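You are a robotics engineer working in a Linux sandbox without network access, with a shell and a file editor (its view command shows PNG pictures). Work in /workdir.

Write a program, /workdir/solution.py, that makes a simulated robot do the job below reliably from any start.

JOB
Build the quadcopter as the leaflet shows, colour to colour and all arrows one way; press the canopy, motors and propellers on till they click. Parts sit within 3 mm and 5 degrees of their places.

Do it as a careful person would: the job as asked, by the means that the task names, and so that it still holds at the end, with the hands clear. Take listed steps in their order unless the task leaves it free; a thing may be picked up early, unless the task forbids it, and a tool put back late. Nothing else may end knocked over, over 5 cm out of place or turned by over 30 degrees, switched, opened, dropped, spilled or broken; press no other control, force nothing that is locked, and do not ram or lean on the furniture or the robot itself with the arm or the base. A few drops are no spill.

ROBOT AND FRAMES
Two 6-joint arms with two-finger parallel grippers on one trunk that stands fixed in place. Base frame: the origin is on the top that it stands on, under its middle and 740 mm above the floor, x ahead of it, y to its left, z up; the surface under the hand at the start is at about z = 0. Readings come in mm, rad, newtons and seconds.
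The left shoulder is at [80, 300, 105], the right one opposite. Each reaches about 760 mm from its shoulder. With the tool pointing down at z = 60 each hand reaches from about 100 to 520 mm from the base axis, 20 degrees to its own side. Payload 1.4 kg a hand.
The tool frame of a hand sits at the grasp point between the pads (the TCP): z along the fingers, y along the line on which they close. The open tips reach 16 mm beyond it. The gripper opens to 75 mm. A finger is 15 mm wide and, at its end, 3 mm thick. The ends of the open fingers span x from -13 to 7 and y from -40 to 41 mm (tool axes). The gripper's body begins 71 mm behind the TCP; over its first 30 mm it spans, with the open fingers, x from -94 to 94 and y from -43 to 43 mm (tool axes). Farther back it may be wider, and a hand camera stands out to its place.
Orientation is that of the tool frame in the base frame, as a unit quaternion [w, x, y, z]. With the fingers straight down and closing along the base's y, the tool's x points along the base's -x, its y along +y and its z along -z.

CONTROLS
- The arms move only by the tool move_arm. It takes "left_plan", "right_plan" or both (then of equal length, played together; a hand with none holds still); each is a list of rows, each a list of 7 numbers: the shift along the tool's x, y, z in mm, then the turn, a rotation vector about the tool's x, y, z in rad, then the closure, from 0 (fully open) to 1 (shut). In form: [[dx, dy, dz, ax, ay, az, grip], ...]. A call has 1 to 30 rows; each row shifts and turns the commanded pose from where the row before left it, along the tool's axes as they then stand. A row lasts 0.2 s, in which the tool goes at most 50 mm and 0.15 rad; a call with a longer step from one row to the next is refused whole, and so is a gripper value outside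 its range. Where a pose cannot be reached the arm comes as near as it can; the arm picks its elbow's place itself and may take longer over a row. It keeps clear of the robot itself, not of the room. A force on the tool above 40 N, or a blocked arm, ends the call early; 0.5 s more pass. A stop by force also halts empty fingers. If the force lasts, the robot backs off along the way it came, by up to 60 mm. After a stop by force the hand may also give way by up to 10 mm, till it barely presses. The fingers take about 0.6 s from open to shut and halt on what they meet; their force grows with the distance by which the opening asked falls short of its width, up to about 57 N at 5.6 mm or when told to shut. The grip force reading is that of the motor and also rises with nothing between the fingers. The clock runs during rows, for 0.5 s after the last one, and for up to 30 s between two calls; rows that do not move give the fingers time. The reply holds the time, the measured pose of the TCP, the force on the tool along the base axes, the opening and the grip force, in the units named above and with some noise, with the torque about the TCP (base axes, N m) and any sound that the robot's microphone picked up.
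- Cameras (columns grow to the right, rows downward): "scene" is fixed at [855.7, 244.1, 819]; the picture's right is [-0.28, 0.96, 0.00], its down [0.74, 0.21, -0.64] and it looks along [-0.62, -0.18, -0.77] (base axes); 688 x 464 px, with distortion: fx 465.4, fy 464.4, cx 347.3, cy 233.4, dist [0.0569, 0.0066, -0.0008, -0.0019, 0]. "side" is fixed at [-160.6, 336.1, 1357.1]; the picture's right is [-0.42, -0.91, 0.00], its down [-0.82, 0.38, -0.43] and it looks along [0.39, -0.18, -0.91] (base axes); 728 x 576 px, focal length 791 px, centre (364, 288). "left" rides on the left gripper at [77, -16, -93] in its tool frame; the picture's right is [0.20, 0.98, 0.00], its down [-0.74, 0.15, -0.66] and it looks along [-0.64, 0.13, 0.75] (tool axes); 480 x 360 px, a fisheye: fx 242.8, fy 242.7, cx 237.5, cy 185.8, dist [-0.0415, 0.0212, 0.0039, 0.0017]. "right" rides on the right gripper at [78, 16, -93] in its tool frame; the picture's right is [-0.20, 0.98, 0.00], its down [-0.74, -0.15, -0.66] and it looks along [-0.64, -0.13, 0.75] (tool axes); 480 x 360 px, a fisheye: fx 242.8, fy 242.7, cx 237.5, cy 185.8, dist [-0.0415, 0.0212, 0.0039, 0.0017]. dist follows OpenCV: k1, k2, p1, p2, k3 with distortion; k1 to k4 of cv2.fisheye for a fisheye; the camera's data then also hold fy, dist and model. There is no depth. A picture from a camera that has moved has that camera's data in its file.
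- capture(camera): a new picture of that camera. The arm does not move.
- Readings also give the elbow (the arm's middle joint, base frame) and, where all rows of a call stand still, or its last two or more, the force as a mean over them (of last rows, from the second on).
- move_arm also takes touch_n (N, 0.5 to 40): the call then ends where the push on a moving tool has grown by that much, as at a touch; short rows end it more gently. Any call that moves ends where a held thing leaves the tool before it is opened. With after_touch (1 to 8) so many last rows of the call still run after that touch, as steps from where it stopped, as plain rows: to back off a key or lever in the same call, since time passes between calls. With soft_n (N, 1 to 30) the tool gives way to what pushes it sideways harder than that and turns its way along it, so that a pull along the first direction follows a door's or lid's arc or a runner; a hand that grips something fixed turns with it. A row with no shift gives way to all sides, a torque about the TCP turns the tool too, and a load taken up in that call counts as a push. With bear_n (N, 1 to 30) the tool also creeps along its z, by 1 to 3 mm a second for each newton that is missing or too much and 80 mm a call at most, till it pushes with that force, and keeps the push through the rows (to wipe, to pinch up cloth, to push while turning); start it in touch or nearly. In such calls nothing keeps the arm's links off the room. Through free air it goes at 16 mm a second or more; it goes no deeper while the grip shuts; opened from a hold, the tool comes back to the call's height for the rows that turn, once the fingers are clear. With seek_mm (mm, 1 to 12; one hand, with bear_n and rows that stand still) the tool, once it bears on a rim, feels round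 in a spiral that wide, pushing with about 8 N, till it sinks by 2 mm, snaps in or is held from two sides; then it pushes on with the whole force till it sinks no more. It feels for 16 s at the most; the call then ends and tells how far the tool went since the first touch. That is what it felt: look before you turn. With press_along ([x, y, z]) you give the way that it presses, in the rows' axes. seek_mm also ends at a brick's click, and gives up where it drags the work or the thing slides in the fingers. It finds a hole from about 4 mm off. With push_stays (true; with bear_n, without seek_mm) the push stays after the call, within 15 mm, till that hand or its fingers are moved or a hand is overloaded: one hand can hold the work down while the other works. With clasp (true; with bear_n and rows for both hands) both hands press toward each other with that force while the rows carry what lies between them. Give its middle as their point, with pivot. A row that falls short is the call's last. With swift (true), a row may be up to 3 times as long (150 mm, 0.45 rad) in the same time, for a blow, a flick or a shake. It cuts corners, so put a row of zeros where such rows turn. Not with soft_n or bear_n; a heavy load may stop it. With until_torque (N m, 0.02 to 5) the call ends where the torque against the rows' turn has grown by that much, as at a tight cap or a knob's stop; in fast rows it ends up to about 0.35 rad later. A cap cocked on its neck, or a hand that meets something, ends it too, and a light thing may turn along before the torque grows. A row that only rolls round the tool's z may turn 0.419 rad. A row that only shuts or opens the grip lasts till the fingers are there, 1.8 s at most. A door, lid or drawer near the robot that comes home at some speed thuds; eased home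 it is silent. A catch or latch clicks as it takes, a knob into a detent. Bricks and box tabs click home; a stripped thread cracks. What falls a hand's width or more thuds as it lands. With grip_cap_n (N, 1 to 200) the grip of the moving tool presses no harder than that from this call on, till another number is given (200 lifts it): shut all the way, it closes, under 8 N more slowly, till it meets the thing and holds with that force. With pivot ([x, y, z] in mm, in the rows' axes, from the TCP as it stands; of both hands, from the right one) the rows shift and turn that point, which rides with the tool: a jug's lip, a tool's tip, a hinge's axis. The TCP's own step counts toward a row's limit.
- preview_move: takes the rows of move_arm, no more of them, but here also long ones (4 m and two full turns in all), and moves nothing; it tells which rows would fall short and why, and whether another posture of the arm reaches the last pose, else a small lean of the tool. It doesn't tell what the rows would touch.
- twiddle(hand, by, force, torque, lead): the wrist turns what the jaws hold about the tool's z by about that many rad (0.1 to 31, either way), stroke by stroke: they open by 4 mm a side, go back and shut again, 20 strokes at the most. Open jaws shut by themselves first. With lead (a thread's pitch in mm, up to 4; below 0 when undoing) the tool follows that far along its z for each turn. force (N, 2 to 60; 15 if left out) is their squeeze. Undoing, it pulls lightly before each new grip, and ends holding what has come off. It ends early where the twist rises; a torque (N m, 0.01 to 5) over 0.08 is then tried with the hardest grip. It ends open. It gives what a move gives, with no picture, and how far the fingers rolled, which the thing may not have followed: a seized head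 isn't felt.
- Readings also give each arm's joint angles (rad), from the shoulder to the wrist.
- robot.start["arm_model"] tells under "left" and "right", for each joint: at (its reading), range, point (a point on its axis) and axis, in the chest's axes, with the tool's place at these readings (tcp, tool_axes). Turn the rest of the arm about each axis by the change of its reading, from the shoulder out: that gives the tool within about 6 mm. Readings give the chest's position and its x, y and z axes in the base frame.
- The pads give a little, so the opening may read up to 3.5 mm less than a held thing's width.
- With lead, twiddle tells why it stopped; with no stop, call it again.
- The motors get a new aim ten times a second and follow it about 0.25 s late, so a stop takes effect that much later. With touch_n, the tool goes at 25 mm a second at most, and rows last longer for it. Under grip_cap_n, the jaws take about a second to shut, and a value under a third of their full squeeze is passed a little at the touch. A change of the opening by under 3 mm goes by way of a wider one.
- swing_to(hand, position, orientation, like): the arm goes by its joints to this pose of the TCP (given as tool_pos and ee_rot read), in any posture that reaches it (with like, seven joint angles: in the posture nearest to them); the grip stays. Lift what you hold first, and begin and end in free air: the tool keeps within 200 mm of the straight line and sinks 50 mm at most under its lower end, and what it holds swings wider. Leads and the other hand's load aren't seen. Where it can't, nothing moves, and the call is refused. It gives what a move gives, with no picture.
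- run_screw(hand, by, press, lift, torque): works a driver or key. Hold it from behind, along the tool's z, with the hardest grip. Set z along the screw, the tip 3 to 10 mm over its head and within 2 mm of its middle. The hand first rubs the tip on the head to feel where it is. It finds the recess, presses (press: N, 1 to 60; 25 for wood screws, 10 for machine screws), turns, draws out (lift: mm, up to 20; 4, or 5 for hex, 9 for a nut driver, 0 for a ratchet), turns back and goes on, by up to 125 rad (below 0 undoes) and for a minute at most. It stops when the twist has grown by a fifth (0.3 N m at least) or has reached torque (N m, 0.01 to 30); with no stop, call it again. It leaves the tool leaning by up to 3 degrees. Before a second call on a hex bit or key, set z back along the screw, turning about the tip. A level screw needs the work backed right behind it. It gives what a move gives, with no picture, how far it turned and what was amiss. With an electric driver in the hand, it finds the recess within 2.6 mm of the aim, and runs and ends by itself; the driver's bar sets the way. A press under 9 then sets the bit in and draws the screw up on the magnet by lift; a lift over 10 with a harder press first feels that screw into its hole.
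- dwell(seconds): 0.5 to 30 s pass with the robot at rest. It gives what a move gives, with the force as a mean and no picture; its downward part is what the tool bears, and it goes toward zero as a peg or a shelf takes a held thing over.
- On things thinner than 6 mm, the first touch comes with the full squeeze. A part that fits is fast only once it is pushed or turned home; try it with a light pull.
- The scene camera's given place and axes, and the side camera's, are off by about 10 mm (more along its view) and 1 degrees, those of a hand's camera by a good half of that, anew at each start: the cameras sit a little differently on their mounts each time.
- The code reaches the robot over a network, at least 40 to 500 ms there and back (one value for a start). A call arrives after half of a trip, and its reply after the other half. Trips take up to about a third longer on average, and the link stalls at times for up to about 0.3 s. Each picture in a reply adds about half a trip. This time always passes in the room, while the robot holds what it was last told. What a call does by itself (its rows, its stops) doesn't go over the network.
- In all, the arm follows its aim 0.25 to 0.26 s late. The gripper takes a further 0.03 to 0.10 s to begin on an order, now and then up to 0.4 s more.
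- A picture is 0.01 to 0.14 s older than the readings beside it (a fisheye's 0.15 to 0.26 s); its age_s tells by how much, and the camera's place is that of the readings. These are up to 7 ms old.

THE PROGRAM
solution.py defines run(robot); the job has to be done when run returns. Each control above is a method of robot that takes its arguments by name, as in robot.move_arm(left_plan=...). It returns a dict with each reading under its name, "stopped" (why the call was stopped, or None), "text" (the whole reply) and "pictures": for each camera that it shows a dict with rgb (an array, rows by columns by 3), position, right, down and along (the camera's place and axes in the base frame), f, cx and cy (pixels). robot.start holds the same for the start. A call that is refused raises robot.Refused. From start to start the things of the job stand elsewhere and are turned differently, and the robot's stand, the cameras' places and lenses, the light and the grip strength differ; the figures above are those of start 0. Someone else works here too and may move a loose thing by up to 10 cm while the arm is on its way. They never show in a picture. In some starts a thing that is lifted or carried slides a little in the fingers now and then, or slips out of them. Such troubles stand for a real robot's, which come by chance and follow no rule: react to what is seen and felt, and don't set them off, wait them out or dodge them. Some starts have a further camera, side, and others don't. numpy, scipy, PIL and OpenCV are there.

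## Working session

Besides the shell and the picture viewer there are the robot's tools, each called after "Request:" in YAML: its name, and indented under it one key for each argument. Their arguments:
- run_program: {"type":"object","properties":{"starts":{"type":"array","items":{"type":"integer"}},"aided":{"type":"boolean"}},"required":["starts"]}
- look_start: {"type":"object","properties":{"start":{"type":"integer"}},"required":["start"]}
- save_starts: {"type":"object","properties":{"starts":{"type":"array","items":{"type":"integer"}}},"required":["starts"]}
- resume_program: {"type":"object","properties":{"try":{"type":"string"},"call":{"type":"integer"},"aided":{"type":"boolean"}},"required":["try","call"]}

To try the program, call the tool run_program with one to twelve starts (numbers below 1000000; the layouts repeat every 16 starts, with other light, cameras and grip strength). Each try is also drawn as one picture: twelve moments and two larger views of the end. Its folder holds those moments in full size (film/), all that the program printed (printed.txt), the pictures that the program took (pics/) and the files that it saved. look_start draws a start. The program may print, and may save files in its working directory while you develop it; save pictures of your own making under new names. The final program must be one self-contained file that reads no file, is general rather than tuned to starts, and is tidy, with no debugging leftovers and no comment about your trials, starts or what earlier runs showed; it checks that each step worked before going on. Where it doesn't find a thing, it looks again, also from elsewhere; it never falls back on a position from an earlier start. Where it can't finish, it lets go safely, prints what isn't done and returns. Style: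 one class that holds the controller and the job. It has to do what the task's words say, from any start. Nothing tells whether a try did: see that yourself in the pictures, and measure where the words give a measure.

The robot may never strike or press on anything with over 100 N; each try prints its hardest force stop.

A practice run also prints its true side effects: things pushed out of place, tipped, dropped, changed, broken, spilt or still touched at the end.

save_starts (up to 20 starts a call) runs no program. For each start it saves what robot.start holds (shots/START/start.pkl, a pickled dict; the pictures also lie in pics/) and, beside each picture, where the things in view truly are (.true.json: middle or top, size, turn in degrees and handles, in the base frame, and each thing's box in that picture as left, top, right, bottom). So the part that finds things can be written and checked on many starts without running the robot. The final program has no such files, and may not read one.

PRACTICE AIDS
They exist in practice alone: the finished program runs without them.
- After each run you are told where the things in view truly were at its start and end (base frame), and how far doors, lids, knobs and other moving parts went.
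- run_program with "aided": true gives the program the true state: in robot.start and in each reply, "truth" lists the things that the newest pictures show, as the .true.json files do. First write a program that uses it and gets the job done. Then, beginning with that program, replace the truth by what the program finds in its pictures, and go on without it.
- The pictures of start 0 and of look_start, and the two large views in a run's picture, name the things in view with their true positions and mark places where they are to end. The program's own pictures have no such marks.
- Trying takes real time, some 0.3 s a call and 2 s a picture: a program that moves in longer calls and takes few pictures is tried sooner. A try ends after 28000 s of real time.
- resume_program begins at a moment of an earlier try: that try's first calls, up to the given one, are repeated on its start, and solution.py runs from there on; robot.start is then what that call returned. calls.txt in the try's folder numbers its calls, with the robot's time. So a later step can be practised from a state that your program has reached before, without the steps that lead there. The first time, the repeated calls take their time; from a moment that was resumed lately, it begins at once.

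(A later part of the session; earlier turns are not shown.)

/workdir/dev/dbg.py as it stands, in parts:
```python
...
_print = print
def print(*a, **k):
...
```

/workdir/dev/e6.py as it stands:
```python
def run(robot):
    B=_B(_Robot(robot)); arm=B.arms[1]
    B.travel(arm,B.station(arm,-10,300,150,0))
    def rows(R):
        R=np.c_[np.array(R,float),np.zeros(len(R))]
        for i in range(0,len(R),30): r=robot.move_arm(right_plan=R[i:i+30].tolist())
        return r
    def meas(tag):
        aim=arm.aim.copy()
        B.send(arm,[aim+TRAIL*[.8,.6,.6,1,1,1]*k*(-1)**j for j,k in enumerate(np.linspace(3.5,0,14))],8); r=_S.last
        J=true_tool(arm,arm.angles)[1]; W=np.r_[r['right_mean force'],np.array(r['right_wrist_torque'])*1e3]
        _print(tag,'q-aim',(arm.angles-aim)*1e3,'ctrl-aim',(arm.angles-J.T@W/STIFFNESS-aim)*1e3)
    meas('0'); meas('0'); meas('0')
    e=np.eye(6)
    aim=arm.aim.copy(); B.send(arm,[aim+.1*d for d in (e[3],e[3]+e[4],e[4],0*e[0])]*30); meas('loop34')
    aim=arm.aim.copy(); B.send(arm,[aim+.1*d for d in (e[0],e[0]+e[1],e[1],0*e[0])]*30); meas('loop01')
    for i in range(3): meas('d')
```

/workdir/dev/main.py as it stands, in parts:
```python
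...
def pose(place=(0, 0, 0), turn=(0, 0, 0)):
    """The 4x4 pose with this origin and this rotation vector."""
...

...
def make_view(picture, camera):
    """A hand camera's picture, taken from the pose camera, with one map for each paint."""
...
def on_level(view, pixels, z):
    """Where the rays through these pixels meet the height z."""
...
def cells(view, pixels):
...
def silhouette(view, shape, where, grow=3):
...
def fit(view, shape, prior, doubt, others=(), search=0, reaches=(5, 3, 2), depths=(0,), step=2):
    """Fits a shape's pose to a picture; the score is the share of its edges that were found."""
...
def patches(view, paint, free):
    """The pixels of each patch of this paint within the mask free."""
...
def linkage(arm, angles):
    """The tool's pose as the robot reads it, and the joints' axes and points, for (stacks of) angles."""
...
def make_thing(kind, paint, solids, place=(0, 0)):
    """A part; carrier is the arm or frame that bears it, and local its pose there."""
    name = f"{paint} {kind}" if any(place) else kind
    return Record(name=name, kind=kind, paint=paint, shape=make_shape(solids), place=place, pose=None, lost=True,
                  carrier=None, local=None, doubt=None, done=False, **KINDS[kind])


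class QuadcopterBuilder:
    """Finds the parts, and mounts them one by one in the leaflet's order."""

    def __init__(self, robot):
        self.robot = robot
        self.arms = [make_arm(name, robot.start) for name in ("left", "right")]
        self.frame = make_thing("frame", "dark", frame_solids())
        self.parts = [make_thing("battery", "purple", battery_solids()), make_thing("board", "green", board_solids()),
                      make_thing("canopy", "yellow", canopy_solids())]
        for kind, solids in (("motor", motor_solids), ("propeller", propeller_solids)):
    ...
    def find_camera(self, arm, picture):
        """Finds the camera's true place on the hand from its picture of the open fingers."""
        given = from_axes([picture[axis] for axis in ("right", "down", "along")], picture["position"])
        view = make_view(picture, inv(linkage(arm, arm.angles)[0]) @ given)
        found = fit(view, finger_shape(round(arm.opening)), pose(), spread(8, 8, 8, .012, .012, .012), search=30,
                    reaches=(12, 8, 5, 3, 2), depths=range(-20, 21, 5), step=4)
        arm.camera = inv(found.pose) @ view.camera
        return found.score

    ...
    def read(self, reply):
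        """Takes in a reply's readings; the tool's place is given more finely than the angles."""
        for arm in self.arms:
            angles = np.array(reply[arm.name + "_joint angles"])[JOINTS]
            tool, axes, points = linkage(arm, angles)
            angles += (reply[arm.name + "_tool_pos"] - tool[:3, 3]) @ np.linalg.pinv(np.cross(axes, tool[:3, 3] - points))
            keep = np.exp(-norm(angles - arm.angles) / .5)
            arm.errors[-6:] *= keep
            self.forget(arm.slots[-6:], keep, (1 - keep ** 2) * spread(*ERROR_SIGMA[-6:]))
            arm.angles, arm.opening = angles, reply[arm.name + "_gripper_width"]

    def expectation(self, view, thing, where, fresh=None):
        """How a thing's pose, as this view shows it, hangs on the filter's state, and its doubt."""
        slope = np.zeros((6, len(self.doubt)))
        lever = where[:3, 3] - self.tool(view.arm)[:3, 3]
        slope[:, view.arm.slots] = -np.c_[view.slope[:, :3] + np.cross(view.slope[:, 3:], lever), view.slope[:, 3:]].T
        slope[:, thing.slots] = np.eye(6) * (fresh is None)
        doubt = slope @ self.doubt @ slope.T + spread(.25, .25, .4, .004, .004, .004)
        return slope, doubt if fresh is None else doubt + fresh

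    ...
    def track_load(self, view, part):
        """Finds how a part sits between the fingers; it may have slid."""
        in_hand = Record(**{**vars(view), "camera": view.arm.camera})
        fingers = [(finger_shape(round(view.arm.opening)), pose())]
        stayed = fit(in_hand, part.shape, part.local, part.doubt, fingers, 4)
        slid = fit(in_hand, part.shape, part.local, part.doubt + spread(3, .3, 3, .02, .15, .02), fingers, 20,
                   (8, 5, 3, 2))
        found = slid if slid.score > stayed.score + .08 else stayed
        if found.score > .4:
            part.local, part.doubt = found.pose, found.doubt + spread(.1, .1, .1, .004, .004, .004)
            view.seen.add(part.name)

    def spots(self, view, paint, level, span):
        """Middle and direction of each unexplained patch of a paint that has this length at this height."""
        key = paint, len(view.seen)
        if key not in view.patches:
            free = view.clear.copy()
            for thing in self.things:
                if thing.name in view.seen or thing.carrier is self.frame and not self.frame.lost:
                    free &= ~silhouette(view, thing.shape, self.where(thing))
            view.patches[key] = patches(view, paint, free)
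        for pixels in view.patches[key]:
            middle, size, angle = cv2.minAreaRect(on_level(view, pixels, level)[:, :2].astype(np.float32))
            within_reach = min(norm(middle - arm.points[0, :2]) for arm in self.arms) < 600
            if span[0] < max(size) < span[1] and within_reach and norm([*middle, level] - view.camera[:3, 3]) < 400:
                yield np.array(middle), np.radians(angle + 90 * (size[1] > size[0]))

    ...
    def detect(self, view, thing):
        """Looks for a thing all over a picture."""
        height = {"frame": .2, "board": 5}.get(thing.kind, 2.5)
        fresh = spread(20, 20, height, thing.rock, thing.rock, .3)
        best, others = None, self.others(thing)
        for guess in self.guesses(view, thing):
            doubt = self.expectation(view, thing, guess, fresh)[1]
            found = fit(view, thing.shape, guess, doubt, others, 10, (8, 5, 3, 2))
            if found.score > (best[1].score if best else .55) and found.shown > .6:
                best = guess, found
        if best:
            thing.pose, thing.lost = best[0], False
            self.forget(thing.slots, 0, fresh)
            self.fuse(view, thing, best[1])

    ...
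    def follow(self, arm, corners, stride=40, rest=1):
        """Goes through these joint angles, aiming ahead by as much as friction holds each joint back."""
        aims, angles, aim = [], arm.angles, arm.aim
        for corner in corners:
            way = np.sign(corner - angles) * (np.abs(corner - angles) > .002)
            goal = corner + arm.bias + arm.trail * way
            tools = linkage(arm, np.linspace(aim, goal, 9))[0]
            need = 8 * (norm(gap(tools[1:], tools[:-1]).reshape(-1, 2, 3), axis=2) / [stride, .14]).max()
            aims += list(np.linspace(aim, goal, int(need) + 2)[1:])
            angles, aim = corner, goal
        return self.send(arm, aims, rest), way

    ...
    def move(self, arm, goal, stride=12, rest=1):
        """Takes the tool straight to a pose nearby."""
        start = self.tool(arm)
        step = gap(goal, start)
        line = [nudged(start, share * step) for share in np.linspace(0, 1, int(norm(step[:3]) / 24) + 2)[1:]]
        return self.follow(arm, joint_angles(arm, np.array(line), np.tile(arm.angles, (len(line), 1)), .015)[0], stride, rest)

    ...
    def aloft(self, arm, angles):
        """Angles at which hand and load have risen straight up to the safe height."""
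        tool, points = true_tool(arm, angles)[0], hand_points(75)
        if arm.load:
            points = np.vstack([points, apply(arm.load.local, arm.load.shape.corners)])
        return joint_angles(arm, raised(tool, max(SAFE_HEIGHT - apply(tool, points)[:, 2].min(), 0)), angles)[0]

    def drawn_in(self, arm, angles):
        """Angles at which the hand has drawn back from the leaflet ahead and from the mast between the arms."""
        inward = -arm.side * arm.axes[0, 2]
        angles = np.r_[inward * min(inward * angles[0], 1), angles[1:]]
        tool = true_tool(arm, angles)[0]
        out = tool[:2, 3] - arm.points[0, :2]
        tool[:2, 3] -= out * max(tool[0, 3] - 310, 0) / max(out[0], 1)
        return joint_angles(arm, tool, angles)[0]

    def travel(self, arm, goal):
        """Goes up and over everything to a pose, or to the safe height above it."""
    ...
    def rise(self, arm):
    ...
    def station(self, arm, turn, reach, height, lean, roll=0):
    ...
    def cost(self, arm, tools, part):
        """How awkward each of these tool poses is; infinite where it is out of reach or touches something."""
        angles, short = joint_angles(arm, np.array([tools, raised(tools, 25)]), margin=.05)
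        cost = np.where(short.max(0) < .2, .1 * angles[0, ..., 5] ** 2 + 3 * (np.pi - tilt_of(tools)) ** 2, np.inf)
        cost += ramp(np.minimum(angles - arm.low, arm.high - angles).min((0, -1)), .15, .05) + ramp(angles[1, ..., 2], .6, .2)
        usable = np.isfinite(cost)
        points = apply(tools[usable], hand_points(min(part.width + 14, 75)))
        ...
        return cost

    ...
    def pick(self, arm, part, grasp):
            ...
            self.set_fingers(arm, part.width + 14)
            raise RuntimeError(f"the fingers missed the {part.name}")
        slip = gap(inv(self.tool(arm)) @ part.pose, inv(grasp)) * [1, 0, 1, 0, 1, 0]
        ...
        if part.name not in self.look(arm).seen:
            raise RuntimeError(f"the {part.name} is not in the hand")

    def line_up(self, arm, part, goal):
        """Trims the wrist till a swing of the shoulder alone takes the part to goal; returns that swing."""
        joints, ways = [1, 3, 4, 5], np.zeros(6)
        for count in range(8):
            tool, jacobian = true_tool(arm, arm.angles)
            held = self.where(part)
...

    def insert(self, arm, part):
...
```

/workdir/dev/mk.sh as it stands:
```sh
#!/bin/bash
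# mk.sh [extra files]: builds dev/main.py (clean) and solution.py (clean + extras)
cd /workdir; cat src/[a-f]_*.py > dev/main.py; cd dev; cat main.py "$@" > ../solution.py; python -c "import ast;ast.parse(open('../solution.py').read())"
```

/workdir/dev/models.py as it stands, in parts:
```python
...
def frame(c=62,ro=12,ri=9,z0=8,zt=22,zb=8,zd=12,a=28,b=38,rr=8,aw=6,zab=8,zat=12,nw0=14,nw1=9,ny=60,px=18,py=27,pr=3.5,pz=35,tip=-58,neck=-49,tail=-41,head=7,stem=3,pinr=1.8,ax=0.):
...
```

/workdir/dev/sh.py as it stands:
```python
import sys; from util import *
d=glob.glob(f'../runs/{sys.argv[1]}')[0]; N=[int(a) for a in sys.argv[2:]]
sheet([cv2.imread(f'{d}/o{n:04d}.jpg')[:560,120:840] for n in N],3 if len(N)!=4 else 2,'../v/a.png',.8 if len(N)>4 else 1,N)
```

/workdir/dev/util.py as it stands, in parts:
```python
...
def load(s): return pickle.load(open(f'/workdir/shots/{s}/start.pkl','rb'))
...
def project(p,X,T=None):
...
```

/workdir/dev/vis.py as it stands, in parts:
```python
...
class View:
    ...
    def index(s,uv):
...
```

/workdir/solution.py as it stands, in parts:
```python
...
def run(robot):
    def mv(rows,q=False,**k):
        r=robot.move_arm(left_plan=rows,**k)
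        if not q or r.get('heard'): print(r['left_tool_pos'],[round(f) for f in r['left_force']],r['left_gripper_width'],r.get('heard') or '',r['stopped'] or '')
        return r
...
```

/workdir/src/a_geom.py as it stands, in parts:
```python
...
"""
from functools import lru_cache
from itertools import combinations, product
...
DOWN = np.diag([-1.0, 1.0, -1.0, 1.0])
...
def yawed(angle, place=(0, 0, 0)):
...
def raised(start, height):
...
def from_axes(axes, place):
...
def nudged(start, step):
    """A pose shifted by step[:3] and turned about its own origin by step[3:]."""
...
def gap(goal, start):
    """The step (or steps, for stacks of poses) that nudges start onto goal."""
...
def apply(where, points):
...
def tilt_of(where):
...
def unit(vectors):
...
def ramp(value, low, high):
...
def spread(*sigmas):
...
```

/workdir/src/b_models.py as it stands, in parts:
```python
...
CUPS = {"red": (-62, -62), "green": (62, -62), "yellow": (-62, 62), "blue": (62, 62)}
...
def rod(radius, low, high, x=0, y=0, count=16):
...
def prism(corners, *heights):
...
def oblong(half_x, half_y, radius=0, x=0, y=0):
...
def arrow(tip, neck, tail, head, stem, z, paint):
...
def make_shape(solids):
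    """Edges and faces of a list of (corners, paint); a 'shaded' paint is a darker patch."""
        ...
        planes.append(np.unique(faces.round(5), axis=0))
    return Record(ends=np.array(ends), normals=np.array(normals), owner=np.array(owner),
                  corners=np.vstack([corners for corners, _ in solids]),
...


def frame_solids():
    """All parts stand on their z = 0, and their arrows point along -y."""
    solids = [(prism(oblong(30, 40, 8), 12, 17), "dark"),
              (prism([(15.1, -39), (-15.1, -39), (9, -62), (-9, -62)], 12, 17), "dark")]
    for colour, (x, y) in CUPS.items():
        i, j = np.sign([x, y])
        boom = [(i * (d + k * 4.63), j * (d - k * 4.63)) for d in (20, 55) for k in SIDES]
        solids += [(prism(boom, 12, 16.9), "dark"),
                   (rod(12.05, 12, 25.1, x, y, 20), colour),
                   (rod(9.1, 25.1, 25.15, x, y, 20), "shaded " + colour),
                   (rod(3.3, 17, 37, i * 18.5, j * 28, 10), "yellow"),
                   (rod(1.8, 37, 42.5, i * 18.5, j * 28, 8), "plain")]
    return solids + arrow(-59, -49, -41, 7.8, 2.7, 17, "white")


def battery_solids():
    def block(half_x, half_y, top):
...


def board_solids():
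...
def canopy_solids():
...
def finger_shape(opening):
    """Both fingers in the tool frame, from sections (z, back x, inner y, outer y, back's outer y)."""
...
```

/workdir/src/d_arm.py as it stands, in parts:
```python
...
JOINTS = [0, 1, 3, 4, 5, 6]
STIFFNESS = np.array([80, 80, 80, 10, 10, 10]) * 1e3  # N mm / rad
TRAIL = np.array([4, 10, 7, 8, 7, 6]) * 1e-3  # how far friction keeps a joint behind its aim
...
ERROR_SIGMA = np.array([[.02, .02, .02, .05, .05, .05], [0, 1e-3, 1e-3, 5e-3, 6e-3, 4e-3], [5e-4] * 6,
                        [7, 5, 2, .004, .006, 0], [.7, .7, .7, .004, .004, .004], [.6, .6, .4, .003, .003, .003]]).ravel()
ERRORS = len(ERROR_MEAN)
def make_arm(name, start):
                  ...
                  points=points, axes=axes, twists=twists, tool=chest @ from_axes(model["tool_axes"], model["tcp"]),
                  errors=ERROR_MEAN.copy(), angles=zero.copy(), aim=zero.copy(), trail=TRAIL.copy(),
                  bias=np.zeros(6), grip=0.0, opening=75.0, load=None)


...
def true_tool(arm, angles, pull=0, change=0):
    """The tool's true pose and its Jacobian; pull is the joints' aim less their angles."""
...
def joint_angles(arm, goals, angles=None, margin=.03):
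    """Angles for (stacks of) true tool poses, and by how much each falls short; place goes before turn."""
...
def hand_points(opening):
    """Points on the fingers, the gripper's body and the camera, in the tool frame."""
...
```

Request:
resume_program:
  try: "007_start5"
  call: 262
  aided: true

```text
start 5: the program ran to its end; ended at 449 s after 37 calls; force stops 0; side effects: quad prop red is still touched; picture: runs/017_start5/film.png
truly, at the start (base frame, mm): quadcopter frame middle [346.0, 7.0, 22.0], turned -13.0 degrees; flight battery middle [191.0, 196.0, 9.0], turned -176.0 degrees; flight board middle [390.0, 285.0, 19.0], turned -90.0 degrees; canopy middle [313.0, -221.0, 26.0], turned 162.0 degrees; red motor middle [466.0, 336.0, 15.0], turned -10.0 degrees; green motor middle [158.0, -31.0, 15.0], turned 19.0 degrees; yellow motor middle [209.0, 131.0, 15.0], turned -50.0 degrees; blue motor middle [176.0, -210.0, 15.0], turned -7.0 degrees; red propeller middle [337.0, 229.0, 12.0], turned 156.0 degrees; green propeller middle [239.0, -268.0, 12.0], turned -107.0 degrees; yellow propeller middle [333.0, 351.0, 9.0], turned 75.0 degrees; blue propeller middle [213.0, -47.0, 8.0], turned -125.0 degrees; first quadcopter tray middle [330.0, 245.0, 6.0], turned -90.0 degrees; second quadcopter tray middle [330.0, -205.0, 6.0], turned -90.0 degrees; purple plug middle [536.0, 451.0, 7.0], turned 90.0 degrees; purple plug middle [536.0, 509.0, 7.0], turned 90.0 degrees
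truly, at the end (base frame, mm): quadcopter frame middle [341.0, 4.0, 22.0], turned -11.0 degrees; flight battery middle [164.0, 257.0, 9.0], turned -177.0 degrees; canopy middle [341.0, 4.0, 38.0], turned -11.0 degrees; red motor middle [270.0, -42.0, 32.0], turned -149.0 degrees; green motor middle [390.0, -69.0, 31.0], turned 25.0 degrees; yellow motor middle [292.0, 76.0, 31.0], turned -49.0 degrees; blue motor middle [414.0, 52.0, 31.0], turned 17.0 degrees; red propeller middle [272.0, -37.0, 47.0], turned 153.0 degrees; green propeller middle [239.0, -268.0, 12.0], turned -107.0 degrees; yellow propeller middle [333.0, 351.0, 9.0], turned 75.0 degrees; blue propeller middle [213.0, -47.0, 8.0], turned -125.0 degrees; second quadcopter tray middle [330.0, -205.0, 6.0], turned -90.0 degrees; first quadcopter tray middle [330.0, 245.0, 6.0], turned -90.0 degrees; quadcopter leaflet middle [609.0, 8.0, 133.0], turned -99.0 degrees
[273.1, -36.6, 65.2] [1, -1, 2] 11.9  
[('quadco', [0.0, 43.0], 0), ('red mo', [16.0, 46.0], 0), ('red pr', [41.0, 58.0], 0)]
[273.2, -37.3, 64.1] [0, 0, 2] 25.8  
[('quadco', [0.0, 43.0], 0), ('red mo', [16.0, 46.0], 0), ('red pr', [40.0, 56.0], 0)]
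[274.6, -37.0, 87.3] [-2, 2, 0] 25.8  
[274.5, -36.5, 87.8] [-4, 4, -2] 0.0  
[273.9, -36.3, 81.4] [0, -1, 1] 0.0  
[273.3, -36.2, 80.1] [-2, 2, 0] 0.0  
[273.6, -36.9, 79.5] [2, -1, 2] 0.0  
[274.0, -36.9, 78.3] [0, -1, 1] 0.0  
[273.7, -37.1, 77.2] [1, -1, 1] 0.0  
[273.4, -37.1, 76.5] [2, -2, 5] 0.0  
[273.9, -36.8, 75.6] [2, -4, 3] 0.0 snap 
[273.7, -37.0, 75.6] [0, -2, 4] 0.0  
[273.8, -36.9, 75.5] [4, -5, 6] 0.0  
[273.9, -36.7, 75.4] [3, -6, 7] 0.0  
[273.4, -37.0, 74.9] [4, -7, 8] 0.0  
[273.3, -37.0, 74.9] [5, -7, 8] 0.0  
[273.4, -36.9, 74.8] [3, -5, 9] 0.0  
[273.3, -36.9, 74.7] [3, -6, 9] 0.0  
[273.0, -37.1, 74.6] [4, -6, 10] 0.0  
[273.4, -36.7, 74.6] [4, -5, 10] 0.0  
[273.1, -36.9, 74.5] [4, -5, 10] 0.0  
[273.1, -36.6, 74.2] [4, -7, 14] 0.0  
[271.9, -37.0, 73.4] [4, -4, 14] 0.0 pop 
[271.6, -37.2, 73.1] [2, -3, 17] 0.0  
[271.7, -37.5, 72.8] [3, -4, 18] 0.0  
[271.6, -37.7, 72.4] [2, -3, 21] 0.0  
[271.3, -37.9, 72.1] [1, 0, 22] 0.0  
[('quadco', [0.0, 43.0], 0), ('red mo', [15.0, 46.0], 2), ('red pr', [37.0, 55.0], 2)]
[271.9, -37.4, 74.1] [-5, 7, 3] 0.0  
[271.3, -37.8, 74.1] [-5, 8, 4] 26.0  
[271.4, -36.9, 72.4] [3, -4, 17] 26.2  
[271.8, -35.2, 71.1] [2, -1, 19] 26.2  
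[273.1, -32.2, 73.3] [1, 0, 18] 0.0  
[273.9, -33.0, 74.9] [-4, 6, 7] 0.0  
[('quadco', [0.0, 43.0], 0), ('red mo', [14.0, 51.0], 22), ('red pr', [36.0, 58.0], 22)]
```

```bash
cd /workdir && grep -n "LOOK" runs/007_start5/dbg.txt | head -24 | cut -c1-110; ls runs/007_start5/pics | head -8; cat dev/r1.py; cat dev/mock.py
```

```text
5:3 l survey LOOK ba?41L bo77 ca?29L rmo61 gmo?47L rpr?96L ypr88 bpr?51L
7:5 l survey LOOK fr83 bo82 rmo72 gmo?33L bmo?21L rpr97 ypr96 bpr?100L
9:7 l survey LOOK fr84 bo?53 gmo81 bmo?35L rpr94 gpr?46L bpr91
11:9 l survey LOOK ba82 ca?24L gmo57 ymo84 bmo?34L rpr95 gpr?0L
13:11 l survey LOOK ba86 gmo55 ymo83 rpr95 ypr86 bpr92
15:13 l survey LOOK bo67 ca?14L rmo65 rpr98 ypr87
17:15 r survey LOOK gpr?37L
19:17 r survey LOOK fr81 ca84 bmo?28L gpr?31L
21:19 r survey LOOK fr80 ba68 ca54 gmo83 bpr87
23:21 r survey LOOK ca?12 gmo72 bmo67 gpr70 bpr93
25:23 r survey LOOK fr81 ca?38 gmo74 bmo65 gpr85 bpr87
27:25 r survey LOOK ca?44 gpr86
30:27 l pick>pick LOOK ba96 bo75 gmo56 ymo83 rpr99 ypr73 bpr84
35:30 l pick>pick LOOK ba98 bo?35 ymo78 rpr94 ypr85
40:33 l pick>pick LOOK ba90 bo63 rmo87 ymo79 rpr73 ypr77
42:35 l pick>pick LOOK fr70 bo71 rmo87 ymo81 rpr53 ypr63
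50:43 l pick>pick LOOK ba94 bo67 rmo87 ymo81 rpr62 ypr77
54:45 l insert LOOK fr84 bo71 ca?48 rpr88
61:50 l insert LOOK fr80 bo69 ca?47 rpr98
71:58 l insert LOOK fr80 bo68 rpr96
77:62 l insert LOOK fr87 ca?45 rpr88
82:65 r pick>pick LOOK ca69 bmo68 gpr68 bpr84
84:67 r pick>pick LOOK ca71 bmo67 gpr55 bpr82
89:72 r pick>pick LOOK ca71 gmo69 bmo70 gpr?0 bpr93
000_left.json
000_left.png
000_right.json
000_right.png
000_scene.json
000_scene.png
000_side.json
000_side.png
import sys,pickle,time,glob
import main as M
from main import *
from util import sheet,truth
np.set_printoptions(precision=1,suppress=True,linewidth=220)
fit0=M.fit; FL=[]
def fit1(view,shape,*a,**k):
    f=fit0(view,shape,*a,**k); FL.append((shape,f,sys._getframe(1).f_code.co_name)); return f
M.fit=fit1
def overlay(B,v):
    im=np.ascontiguousarray(v.rgb[:,:,::-1]).astype(np.uint8)
    for t in B.things:
        if t.pose is None: continue
        for p in outline(v,t.shape,B.where(t),step=4).pixels: im[int(p[1]+.5),int(p[0]+.5)]=(255,255,0) if t.name in v.seen else (255,0,255)
    return im
stats={}
for run in sys.argv[1:]:
    st,log=pickle.load(open(f'../runs/{run}/log.pkl','rb')); TR=truth(int(run.split('start')[1])%16)
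    for l in log:
        if l[0]=='pic': TR.update({t['name']:t for t in l[5]})
    cur=[None]; B=QuadcopterBuilder(Record(start=st,capture=lambda camera:{'pictures':{camera:cur[0]}})); A={a.name:a for a in B.arms}; ims=[]; t0=time.time(); first={}
    from kin import Kin
    for l in log:
        a=A[l[1]]
        if l[0]=='move': B.read(l[3]); a.aim=Kin(st['arm_model'][a.name],np.array([0,0,105.])).ik(l[2],a.angles)[0]
        else:
            cur[0]=l[3]; FL.clear(); v=B.look(a); ims.append(overlay(B,v))
            for n in v.seen: first.setdefault(n,[]).append(len(ims)-1)
            for t in B.things:
                tr=[x for n,x in TR.items() if n.endswith(t.name)][0]; best={}
                for sh,f,who in FL:
                    if sh is t.shape and f.shown>.6:
                        dy=(np.degrees(np.arctan2(f.pose[1,0],f.pose[0,0]))-tr['yaw']); per={'motor':1,'propeller':180,'battery':180}.get(t.kind,360)
                        ok=norm(f.pose[:2,3]-tr['centre'][:2])<35 and abs((dy+per/2)%per-per/2)<20; best[ok]=max(best.get(ok,(0,)),(round(f.score,2),run[-2:],len(ims)-1,int(f.size),*f.pose[:2,3].astype(int).tolist()))
                for ok,b in best.items(): stats.setdefault((t.kind,bool(ok)),[]).append(b)
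    out=[]
    for t in B.things:
        tr=[x for n,x in TR.items() if n.endswith(t.name)][0]
        if t.pose is None: out.append(f"{t.name} MISSING {tr['centre']}"); continue
        c=apply(t.pose,np.array([[0,0,t.shape.corners[:,2].max()/2]]))[0]; out.append(f"{t.name[0]}{t.kind[:2]} {c-tr['centre']}x{len(first[t.name])}{'L'*t.lost}")
    print(run,f'{time.time()-t0:.0f}s',' '.join(out)); sheet(ims,5,f'../v/r_{run}.png',labels=range(99))
for k in sorted(stats): print(k,len(stats[k]),np.percentile([s[0] for s in stats[k]],[5,25,50,95])*100,'' if k[1] else [tuple(map(str,s)) for s in sorted(stats[k])[-3:]])
# kinematic dry run: perfect perception, checks plans and paths
import sys,time
import main as M
from main import *
from util import load,truth
np.set_printoptions(precision=1,suppress=True,linewidth=220)
LEAF={3:(538,137,-85),5:(609,8,-99),7:(597,-37,-96),6:(636,235,-85),10:(627,-136,-85),13:(574,-150,-87)}
try: LEAF.update(eval(open('leaf.txt').read()))
except OSError: pass
class Mock(QuadcopterBuilder):
    def __init__(s,n):
        s.n=n; s.calls=0; s.min={}; s.notes=[]; super().__init__(Record(start=load(n),Refused=OSError)); s.TR=truth(n)
        try: s.TR.update(eval(open(f'tr{n}.txt').read()))
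        except OSError: pass
        for t in s.things:
            x=[x for k,x in s.TR.items() if k.endswith(t.name)]
            if not x: t.done=True; s.notes.append('-'+t.name); continue
            x=x[0]; t.pose=yawed(np.radians(x['yaw']),(*x['centre'][:2],x['centre'][2]-t.shape.corners[:,2].max()/2)); t.lost=False
            if x.get('tilt',0)>60: t.pose=yawed(np.radians(x['yaw']),x['centre'])@pose(turn=(np.pi/2,0,0))@pose((0,0,-8))
    def find_camera(s,arm,p): arm.camera=pose((77,-16*arm.side,-93)); return True
    def look(s,arm,*a,**k): s.calls+=1; return Record(seen={t.name for t in s.things})
    def send(s,arm,aims,rest=1,**k):
        s.calls+=1; A=np.vstack([arm.aim,*aims]); T=linkage(arm,A)[0]; g=gap(T[1:],T[:-1])
        assert norm(g[:,:3],axis=1).max()<50 and norm(g[:,3:],axis=1).max()<.15,g
        who=sys._getframe(2).f_code.co_name
        if who in('travel',) or sys._getframe(3).f_code.co_name in ('settle','rise'):
            P=apply(true_tool(arm,A)[0],hand_points(int(75*(1-arm.grip)))).reshape(-1,3); d={'mast':(np.hypot(P[:,0],P[:,1])-np.where(P[:,2]<80,50,25)).min(),'x':(P[:,0]-.3*P[:,2]).max()*-1,'z':P[:,2].min()}
            if s.n in LEAF:
                x,y,a=LEAF[s.n]; Q=apply(inv(yawed(np.radians(a+90),(x,y,0))),P); d['leaf']=np.max([(-96+.3*Q[:,2]-Q[:,0])*.96,np.abs(Q[:,1])-210,Q[:,2]-265],0).min()
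            for k,v in d.items(): s.min[k]=min(s.min.get(k,(1e9,)),(int(v),getattr(s,'cur','')+who[0]))
        arm.aim=A[-1]; arm.angles=np.clip(arm.angles,arm.aim-TRAIL,arm.aim+TRAIL); arm.opening=max(75*(1-arm.grip),getattr(s,'w',0)); return 'click'
    def pick(s,arm,part,grasp,*a):
        s.w=part.width-1; s.cur=part.name[0]+part.kind[:2]; s.notes.append(f'{s.cur}:{arm.name[0]}{180-tilt_of(grasp)*57.3:.0f}'); super().pick(arm,part,grasp,*a)
    def insert(s,arm,part):
        super().insert(arm,part); part.local=yawed(np.arctan2(part.local[1,0],part.local[0,0]),(*part.place,part.seat))
if __name__=='__main__':
  for n in [int(a) for a in sys.argv[1:]] or range(16):
    t0=time.time(); B=Mock(n); B.parts=[p for p in B.parts if not p.done]; B.build(); print(n,f'{time.time()-t0:.0f}s',B.calls,*B.notes,B.min,'UNDONE',[p.name for p in B.parts if not p.done])
```

```bash
cd /workdir/dev && python sh.py 007_start5 3 7 21 45
```

```text
(no output)
```

View /workdir/v/a.png

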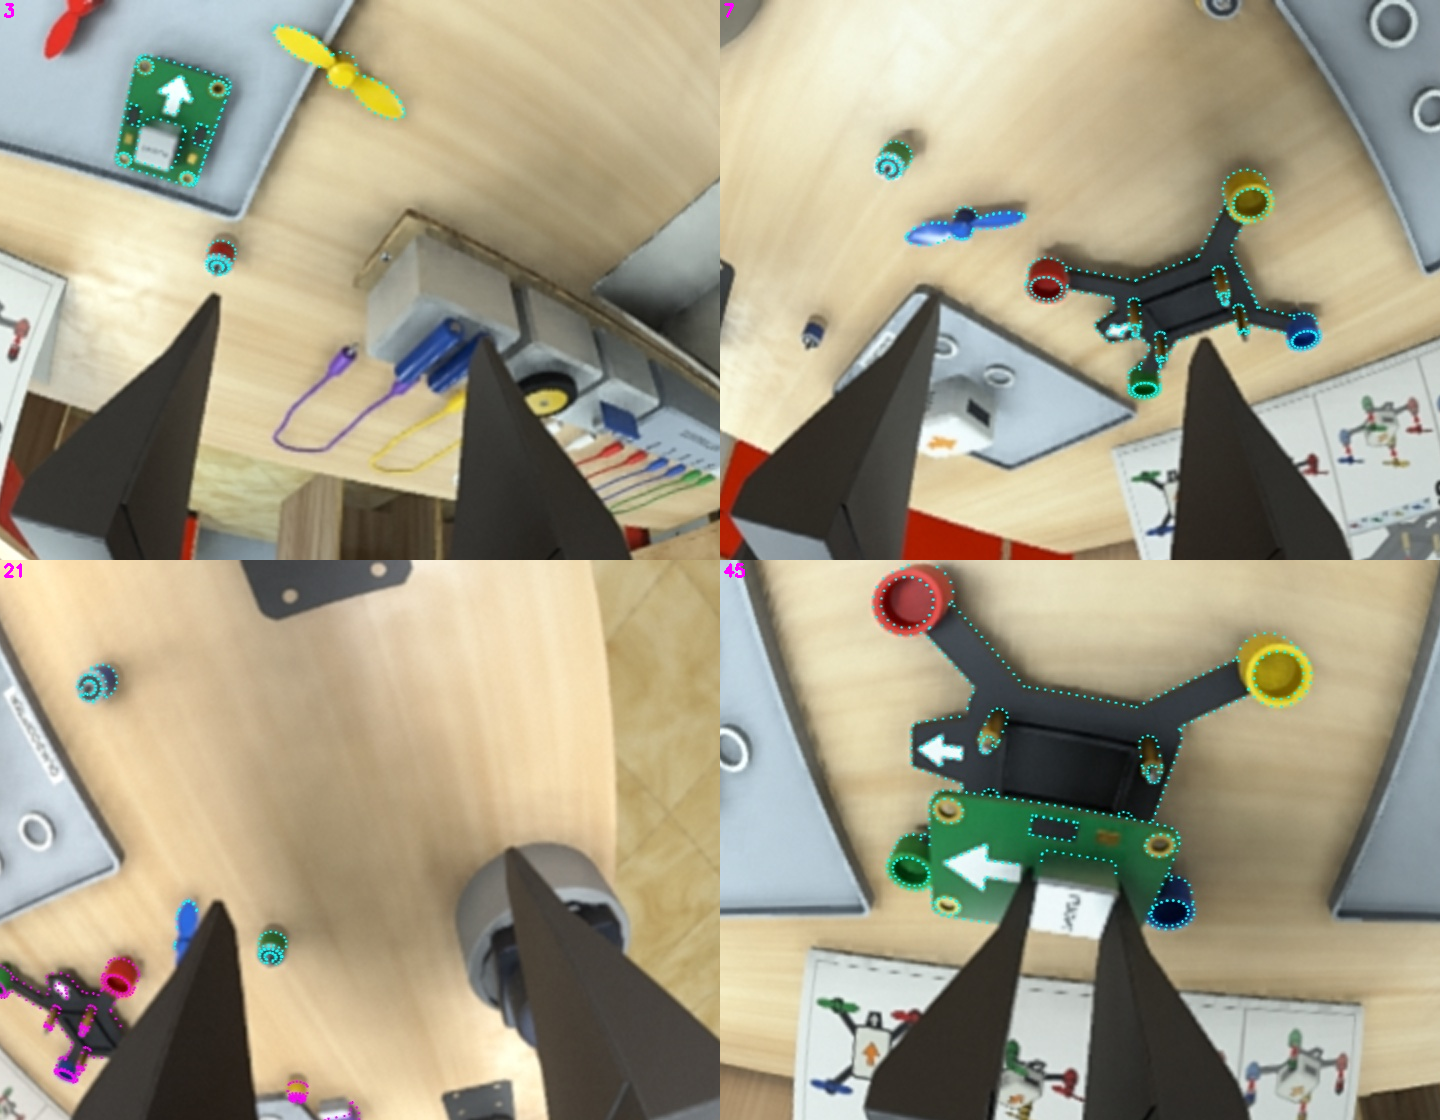

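```bash
cd /workdir && python - <<'E'
s=open('dev/e6.py').read()
s=s[:s.index("    meas('0')")]+'''    def sync():
        T=linkage(arm,arm.aim)[0]; p=T[:3,3].round(1); q=Rotation.from_matrix(T[:3,:3]).as_quat().round(4)
        r=robot.swing_to(hand='right',position=p.tolist(),orientation=np.roll(q,1).tolist(),like=np.insert(arm.aim,2,0).tolist()); B.read(r)
        arm.command=pose(p,Rotation.from_quat(q).as_rotvec()); _print(r['time_s']-_S.last['time_s'],[l for l in r['text'].split('\\n') if not l.startswith(('left','right','chest','time'))],(arm.angles-arm.aim)*1e3)
    meas('0'); e=np.eye(6)
    rows([[3,2,-4,.02,.02,.02]]); sync(); meas('s1'); meas('s1')
    rows([[-3,-2,4,-.02,-.02,-.02]]); sync(); meas('s2'); meas('s2'); sync(); meas('s3')
    r=robot.move_arm(right_plan=[[0,0,20,0,0,0,0]]*9,touch_n=6); _print(r['stopped'],r['right_tool_pos'],r['right_force']); B.read(r)
    arm.aim=arm.angles.copy(); arm.command=linkage(arm,arm.aim)[0]; B.rise(arm); meas('stop'); meas('stop')
    r=robot.move_arm(right_plan=[[0,0,0,0,0,.3,0]]*9); _print(r['stopped'],[l for l in r['text'].split('\\n') if not l.startswith(('left_','right_','chest','time'))]); B.read(r)
    arm.aim=arm.angles.copy(); arm.command=linkage(arm,arm.aim)[0]; B.travel(arm,B.station(arm,-10,300,150,0)); meas('short'); meas('short')
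'''
open('dev/e6.py','w').write(s)
E
dev/mk.sh dbg.py e6.py
```

```text
(no output)
```

Request:
run_program:
  starts: [1]
  aided: true

```text
start 1: the program ran to its end; ended at 69 s after 20 calls; force stops 0; side effects: none; picture: runs/018_start1/film.png
truly, at the start (base frame, mm): quadcopter frame middle [179.0, -16.0, 22.0], turned 83.0 degrees; flight battery middle [481.0, 243.0, 9.0], turned 62.0 degrees; flight board middle [330.0, 257.0, 15.0], turned -151.0 degrees; canopy middle [390.0, -255.0, 26.0], turned -90.0 degrees; red motor middle [330.0, 22.0, 15.0], turned 116.0 degrees; green motor middle [156.0, -143.0, 15.0], turned 125.0 degrees; yellow motor middle [394.0, 133.0, 19.0], turned 61.0 degrees; blue motor middle [262.0, -228.0, 19.0], turned -105.0 degrees; red propeller middle [339.0, -52.0, 8.0], turned 29.0 degrees; green propeller middle [486.0, -259.0, 8.0], turned 82.0 degrees; yellow propeller middle [394.0, 61.0, 8.0], turned 169.0 degrees; blue propeller middle [331.0, -361.0, 9.0], turned 45.0 degrees; second quadcopter tray middle [330.0, -255.0, 6.0], turned -90.0 degrees; first quadcopter tray middle [320.0, 200.0, 6.0], turned -89.0 degrees; purple plug middle [536.0, 401.0, 7.0], turned 90.0 degrees; purple plug middle [536.0, 459.0, 7.0], turned 90.0 degrees
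truly, at the end (base frame, mm): quadcopter frame middle [179.0, -16.0, 22.0], turned 83.0 degrees; flight battery middle [481.0, 243.0, 9.0], turned 62.0 degrees; flight board middle [330.0, 257.0, 15.0], turned -151.0 degrees; canopy middle [390.0, -255.0, 26.0], turned -90.0 degrees; red motor middle [330.0, 22.0, 15.0], turned 116.0 degrees; green motor middle [156.0, -143.0, 15.0], turned 125.0 degrees; yellow motor middle [394.0, 133.0, 19.0], turned 61.0 degrees; blue motor middle [262.0, -228.0, 19.0], turned -105.0 degrees; red propeller middle [339.0, -52.0, 8.0], turned 29.0 degrees; green propeller middle [486.0, -259.0, 8.0], turned 82.0 degrees; yellow propeller middle [394.0, 61.0, 8.0], turned 169.0 degrees; blue propeller middle [331.0, -361.0, 9.0], turned 45.0 degrees; first quadcopter tray middle [320.0, 200.0, 6.0], turned -89.0 degrees; second quadcopter tray middle [330.0, -255.0, 6.0], turned -90.0 degrees; purple plug middle [536.0, 401.0, 7.0], turned 90.0 degrees; purple plug middle [536.0, 459.0, 7.0], turned 90.0 degrees
0 q-aim [ 1.3  7.2  1.5 -1.2  3.1  1.5] ctrl-aim [ 1.6  6.   2.6 17.7  3.5 -0.5]
2.0 [] [  0.9   6.8 -12.   10.5   3.3   4.5]
s1 q-aim [ 0.6  3.8  3.8 -2.7  3.5  1.4] ctrl-aim [ -1.   -1.1  -6.6 -41.6  11.1   6.2]
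s1 q-aim [-1.7  5.2  1.7 -1.1  1.7 -0.6] ctrl-aim [-2.9  5.9  9.6 54.3  5.1 -1.8]
2.1000000000000014 [] [-3.1  3.8 13.  -9.4 -3.7 -4.5]
s2 q-aim [ 0.3  3.3 -0.8  2.2  1.6  2.4] ctrl-aim [  0.6  -0.1  -9.2 -36.9   0.5   6. ]
s2 q-aim [ 0.2  0.3 -2.2 -2.3  0.7 -4.6] ctrl-aim [-0.3  2.9  5.4 35.7  6.  -0.4]
1.0 [] [-0.   0.5 -1.9 -2.2  0.8 -2.7]
s3 q-aim [ 0.8 -0.5  4.5  0.4  3.4 -2.6] ctrl-aim [ 1.2 -1.2  3.9 -2.5  0.4 -2.2]
stopped in row 1 (right hand): the force on the tool changed by as much as was asked; the commanded pose now lies on the row's line, as far along as the tool got [349.9, -354.2, 147.2] [-1.5, 0.4, -2.3]
stop q-aim [-0.5  3.  -8.9  2.  -1.4  2.4] ctrl-aim [ -2.1   1.8 -12.3 -15.2   4.2   0.3]
stop q-aim [-1.3  1.9 -6.4  1.8 -3.   2.3] ctrl-aim [-1.1  0.9 -7.9 -0.3 -1.7  1.3]
None ['right hand out of reach, approached as far as the arm can: row 8 (row 8: joint 6 at its end (1 is at the shoulder); short by 1.0 mm and 0.209 rad)', "right joints allow a turn about the tool's z of: [0.0, -4.363]"]
short q-aim [ 0.5 -8.4 -0.2 -7.  -4.6  2.7] ctrl-aim [  1.   -8.5  -0.6 -11.7  -4.6   5.7]
short q-aim [ 1.3 -6.7 -1.2 -7.7 -1.   4.8] ctrl-aim [ 1.9 -6.7 -0.5 -5.9 -4.1  3.2]
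```

```bash
cd /workdir && cp -r src dev/src_v1 && python - <<'E'
import re
s=open('src/b_models.py').read()
a=s.index('def frame_solids'); b=s.index('def battery_solids')
s=s[:a]+'''def frame_solids():
    """All parts stand on their z = 0, and their arrows point along -y."""
    solids = [(prism(oblong(30, 40, 8), 11, 16), "dark"), (prism(oblong(17, 25), 16, 20), "dark"),
              (prism([(15.1, -39), (-15.1, -39), (9, -62), (-9, -62)], 11, 16), "dark")]
    for colour, (x, y) in CUPS.items():
        i, j = np.sign([x, y])
        boom = [(i * (d + k * 4.63), j * (d - k * 4.63)) for d in (20, 55) for k in SIDES]
        solids += [(prism(boom, 11, 15.9), "dark"),
                   (rod(12.05, 11, 24.1, x, y, 20), colour),
                   (rod(9.1, 24.1, 24.15, x, y, 20), "shaded " + colour),
                   (rod(3.3, 16, 36, i * 18.5, j * 28, 10), "yellow"),
                   (rod(1.8, 36, 41.5, i * 18.5, j * 28, 8), "plain")]
    return solids + arrow(-59, -49, -41, 7.8, 2.7, 16, "white")


'''+s[b:]
s=s.replace('''    return Record(ends=np.array(ends), normals''','''    return Record(solids=solids, ends=np.array(ends), normals''')
open('src/b_models.py','w').write(s)
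s=open('src/d_arm.py').read()
s=s.replace('''angles=zero.copy(), aim=zero.copy(), trail=TRAIL.copy(),
                  bias=np.zeros(6), grip=0.0, opening=75.0, load=None)''','''angles=zero.copy(), trail=TRAIL.copy(), bias=np.zeros(6),
                  aim=None, command=None, goal=None, grip=0.0, opening=75.0, load=None, camera=None, camera_score=-1)''')
open('src/d_arm.py','w').write(s)
E
cat > src/e_job.py <<'E'
# ---------------------------------------------------------------------------- the job

ANY_TURN = np.radians(np.arange(0, 360, 15))
NO_TURN, HALF_TURNS, QUARTER_TURNS = ANY_TURN[:1], ANY_TURN[::12], ANY_TURN[::6]
# For each kind of part:
#   level, span  height and least and greatest length of the patch of colour that gives it away
#   facings      turns that it may have against the length of that patch
#   rock         how far it may be tilted where it stands
#   radius       of a round part, which may also lie on its side
#   grips, at    turns of the hand round it, and the place of the finger tips on it
#   width        between the fingers
#   alike        turns that leave it as good as before
#   entry, seat  its height over the frame's feet where it first meets its place, and when home
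#   clicks       whether it snaps in there
KINDS = {
    "frame": dict(rock=.002),
    "battery": dict(level=15, span=(20, 50), facings=QUARTER_TURNS[:2], rock=.01, radius=0,
                    grips=HALF_TURNS + np.pi / 2, at=(0, 0, 9), width=28, alike=HALF_TURNS,
                    entry=23, seat=16, clicks=False),
    "board": dict(level=6, span=(45, 95), facings=QUARTER_TURNS, rock=.12, radius=0,
                  grips=QUARTER_TURNS, at=(0, 8, 4.5), width=21, alike=NO_TURN, entry=42, seat=36, clicks=False),
    "canopy": dict(level=45, span=(20, 48), facings=ANY_TURN[::2], rock=.01, radius=0,
                   grips=HALF_TURNS + np.pi / 2, at=(0, 0, 20), width=55, alike=NO_TURN,
                   entry=40, seat=16, clicks=True),
    "motor": dict(level=16, span=(7, 38), facings=NO_TURN, rock=.01, radius=8.3,
                  grips=ANY_TURN, at=(0, 0, 12.5), width=16.5, alike=ANY_TURN, entry=24, seat=16, clicks=True),
    "propeller": dict(level=11, span=(22, 95), facings=NO_TURN, rock=.06, radius=6.3,
                      grips=HALF_TURNS, at=(0, 0, 5), width=12.5, alike=ANY_TURN, entry=46, seat=38, clicks=True),
}
LEANS = np.radians([-20, -10, 0, 10, 20, 30])
SAFE_HEIGHT = 78  # of the lowest point of hand and load on the way
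# Survey views: turn of the arm toward the middle (degrees), reach, height, outward lean (degrees).
NEAR_VIEWS = [(-14, 300, 150, 15), (22, 300, 150, 15), (58, 300, 150, 15),
              (85, 170, 140, 0), (25, 170, 140, 0), (-35, 170, 140, 0)]
FAR_VIEWS = [(turn, 320, 170, 32) for turn in (-35, -10, 15, 40)]
PARK = (-35, 200, 130, 0)
CELL = 5
TABLE = np.moveaxis(np.mgrid[90:460:CELL, -400:401:CELL, :1][..., 0], 0, -1)  # where a part may be put down
DETOUR = 20  # the cost of putting a part down to take it anew


def make_thing(kind, paint, solids, place=(0, 0)):
    """A part or the frame; while an arm is its holder, local is its pose in the tool frame."""
    return Record(name=f"{paint} {kind}" if any(place) else kind, kind=kind, paint=paint, shape=make_shape(solids),
                  place=place, pose=None, lost=True, handled=False, holder=None, local=None, doubt=None, **KINDS[kind])


def grasp(tips, turn, lean):
    return yawed(turn, tips) @ pose(turn=(0, -lean, 0)) @ DOWN @ pose((0, 0, -16))


def standing_grasps(part, turns):
    """Tool poses on a standing part, by turn round it and by lean."""
    return np.array([[raised(grasp(part.at, turn, lean), 6 * abs(np.sin(lean))) for lean in LEANS] for turn in turns])


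def lying_grasps(part):
    """Tool poses on a part that lies with its y up, and the width held: a motor's can, or a propeller's blade."""
    if part.kind == "motor":
        tools, width = [grasp((0, -10, -3), side * np.pi / 2, side * lean) for side in SIDES for lean in (0, .6)], 16.5
    else:
        tools, width = [grasp((side * 19, -11, -3), turn, lean)
                        for side in SIDES for turn in HALF_TURNS for lean in LEANS[1:4]], 2
    return pose(turn=(-np.pi / 2, 0, 0)) @ np.array(tools), width


class QuadcopterBuilder:
    """Finds the parts, and mounts them one by one in the leaflet's order."""

    def __init__(self, robot):
        self.robot = robot
        self.arms = [make_arm(name, robot.start) for name in ("left", "right")]
        self.frame = make_thing("frame", "dark", frame_solids())
        self.parts = [make_thing("battery", "purple", battery_solids()), make_thing("board", "green", board_solids()),
                      make_thing("canopy", "yellow", canopy_solids())]
        for kind, solids in (("motor", motor_solids), ("propeller", propeller_solids)):
            self.parts += [make_thing(kind, colour, solids(colour), cup) for colour, cup in CUPS.items()]
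        sizes = [ERRORS] * len(self.arms) + [6] * len(self.things)
        for owner, end, size in zip(self.arms + self.things, np.cumsum(sizes), sizes):
            owner.slots = np.arange(end - size, end)
        self.doubt = spread(*ERROR_SIGMA, *ERROR_SIGMA, *[0] * 6 * len(self.things))
        self.levels = dict.fromkeys(CUPS.values(), 22)
        self.bare = np.zeros(TABLE.shape[:2], bool)
        self.heard, self.failed = "", []
        self.read(robot.start)
        for arm in self.arms:
            self.aim_at_rest(arm)
            self.find_camera(arm, robot.start["pictures"][arm.name])

    # ------------------------------------------------------------------------ estimates

    @property
    def things(self):
        """The frame with all that is mounted on it, and the parts that are still to go."""
        return [self.frame] + self.parts

    def tool(self, arm, change=0):
        return true_tool(arm, arm.angles, arm.aim - arm.bias - arm.angles, change)[0]

    def where(self, thing):
        return self.tool(thing.holder) @ thing.local if thing.holder else thing.pose

    def seat(self, part, turn=0):
        return self.frame.pose @ yawed(turn, (*part.place, part.seat))

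    def others(self, skipped):
        return [(thing.shape, self.where(thing)) for thing in self.things
                if thing.pose is not None and thing is not skipped]

    def forget(self, slots, keep, fresh):
        self.doubt[slots] *= keep
        self.doubt[:, slots] *= keep
        self.doubt[np.ix_(slots, slots)] += fresh

    def read(self, reply):
        """Takes in a reply's readings; the tool's place is given more finely than the angles."""
        self.heard += reply.get("heard") or ""
        for arm in self.arms:
            angles = np.array(reply[arm.name + "_joint angles"])[JOINTS]
            tool, axes, points = linkage(arm, angles)
            levers = np.cross(axes, tool[:3, 3] - points)
            angles += (reply[arm.name + "_tool_pos"] - tool[:3, 3]) @ np.linalg.pinv(levers)
            keep = np.exp(-norm(angles - arm.angles) / .5)
            arm.errors[-6:] *= keep
            self.forget(arm.slots[-6:], keep, (1 - keep ** 2) * spread(*ERROR_SIGMA[-6:]))
            arm.angles, arm.opening = angles, reply[arm.name + "_gripper_width"]

    def expectation(self, view, thing, where, fresh=None):
        """How a thing's pose, as this view shows it, hangs on the filter's state, and its doubt."""
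        slope = np.zeros((6, len(self.doubt)))
        lever = where[:3, 3] - self.tool(view.arm)[:3, 3]
        slope[:, view.arm.slots] = -np.c_[view.slope[:, :3] + np.cross(view.slope[:, 3:], lever), view.slope[:, 3:]].T
        slope[:, thing.slots] = np.eye(6) * (fresh is None)
        doubt = slope @ self.doubt @ slope.T + spread(.25, .25, .4, .004, .004, .004)
        return slope, doubt if fresh is None else doubt + fresh

    def fuse(self, view, thing, found):
        slope, doubt = self.expectation(view, thing, thing.pose)
        gain = self.doubt @ slope.T @ inv(doubt)
        change = gain @ gap(found.pose, thing.pose)
        self.doubt -= .99 * gain @ (doubt - found.doubt) @ gain.T
        self.doubt = (self.doubt + self.doubt.T) / 2
        for arm in self.arms:
            arm.errors += change[arm.slots]
        for other in self.things:
            if other.pose is not None:
                other.pose = nudged(other.pose, change[other.slots])
        view.camera = self.tool(view.arm) @ view.arm.camera
        view.seen.add(thing.name)
        thing.lost = False

    # ------------------------------------------------------------------------ looking

    def find_camera(self, arm, picture):
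        """Finds the camera's true place on the hand from its picture of the open fingers."""
        given = from_axes([picture[axis] for axis in ("right", "down", "along")], picture["position"])
        view = make_view(picture, inv(linkage(arm, arm.angles)[0]) @ given)
        found = fit(view, finger_shape(round(arm.opening)), pose(), spread(8, 8, 8, .012, .012, .012), search=30,
                    reaches=(12, 8, 5, 3, 2), depths=range(-20, 21, 5), step=4)
        if found.score > arm.camera_score:
            arm.camera, arm.camera_score = inv(found.pose) @ view.camera, found.score

    def take_view(self, arm):
        picture = self.robot.capture(camera=arm.name)["pictures"][arm.name]
        if arm.camera_score < .6 and arm.opening > 72:
            self.find_camera(arm, picture)
        tool = self.tool(arm)
        view = make_view(picture, tool @ arm.camera)
        view.arm, view.seen, view.patches = arm, set(), {}
        view.clear &= ~silhouette(view, finger_shape(round(arm.opening)), tool)
        view.slope = gap(np.array([self.tool(arm, change) for change in 1e-5 * np.eye(ERRORS)]), tool) * 1e5
        return view

    def look(self, arm):
        """Takes a picture and brings all that it shows up to date; returns the names of the things seen."""
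        view = self.take_view(arm)
        if arm.load:
            self.track_load(view, arm.load)
        for thing in self.things:
            if thing.pose is not None and not thing.holder:
                self.track(view, thing)
        for thing in self.things:
            if thing.lost:
                self.detect(view, thing)
        if not arm.load:
            self.map_table(view)
        return view.seen

    def track(self, view, thing):
        """Looks for a thing where it is thought to be, and checks which way its arrow points."""
        distance = norm(thing.pose[:3, 3] - view.camera[:3, 3])
        corners = project(view, apply(thing.pose, thing.shape.corners))
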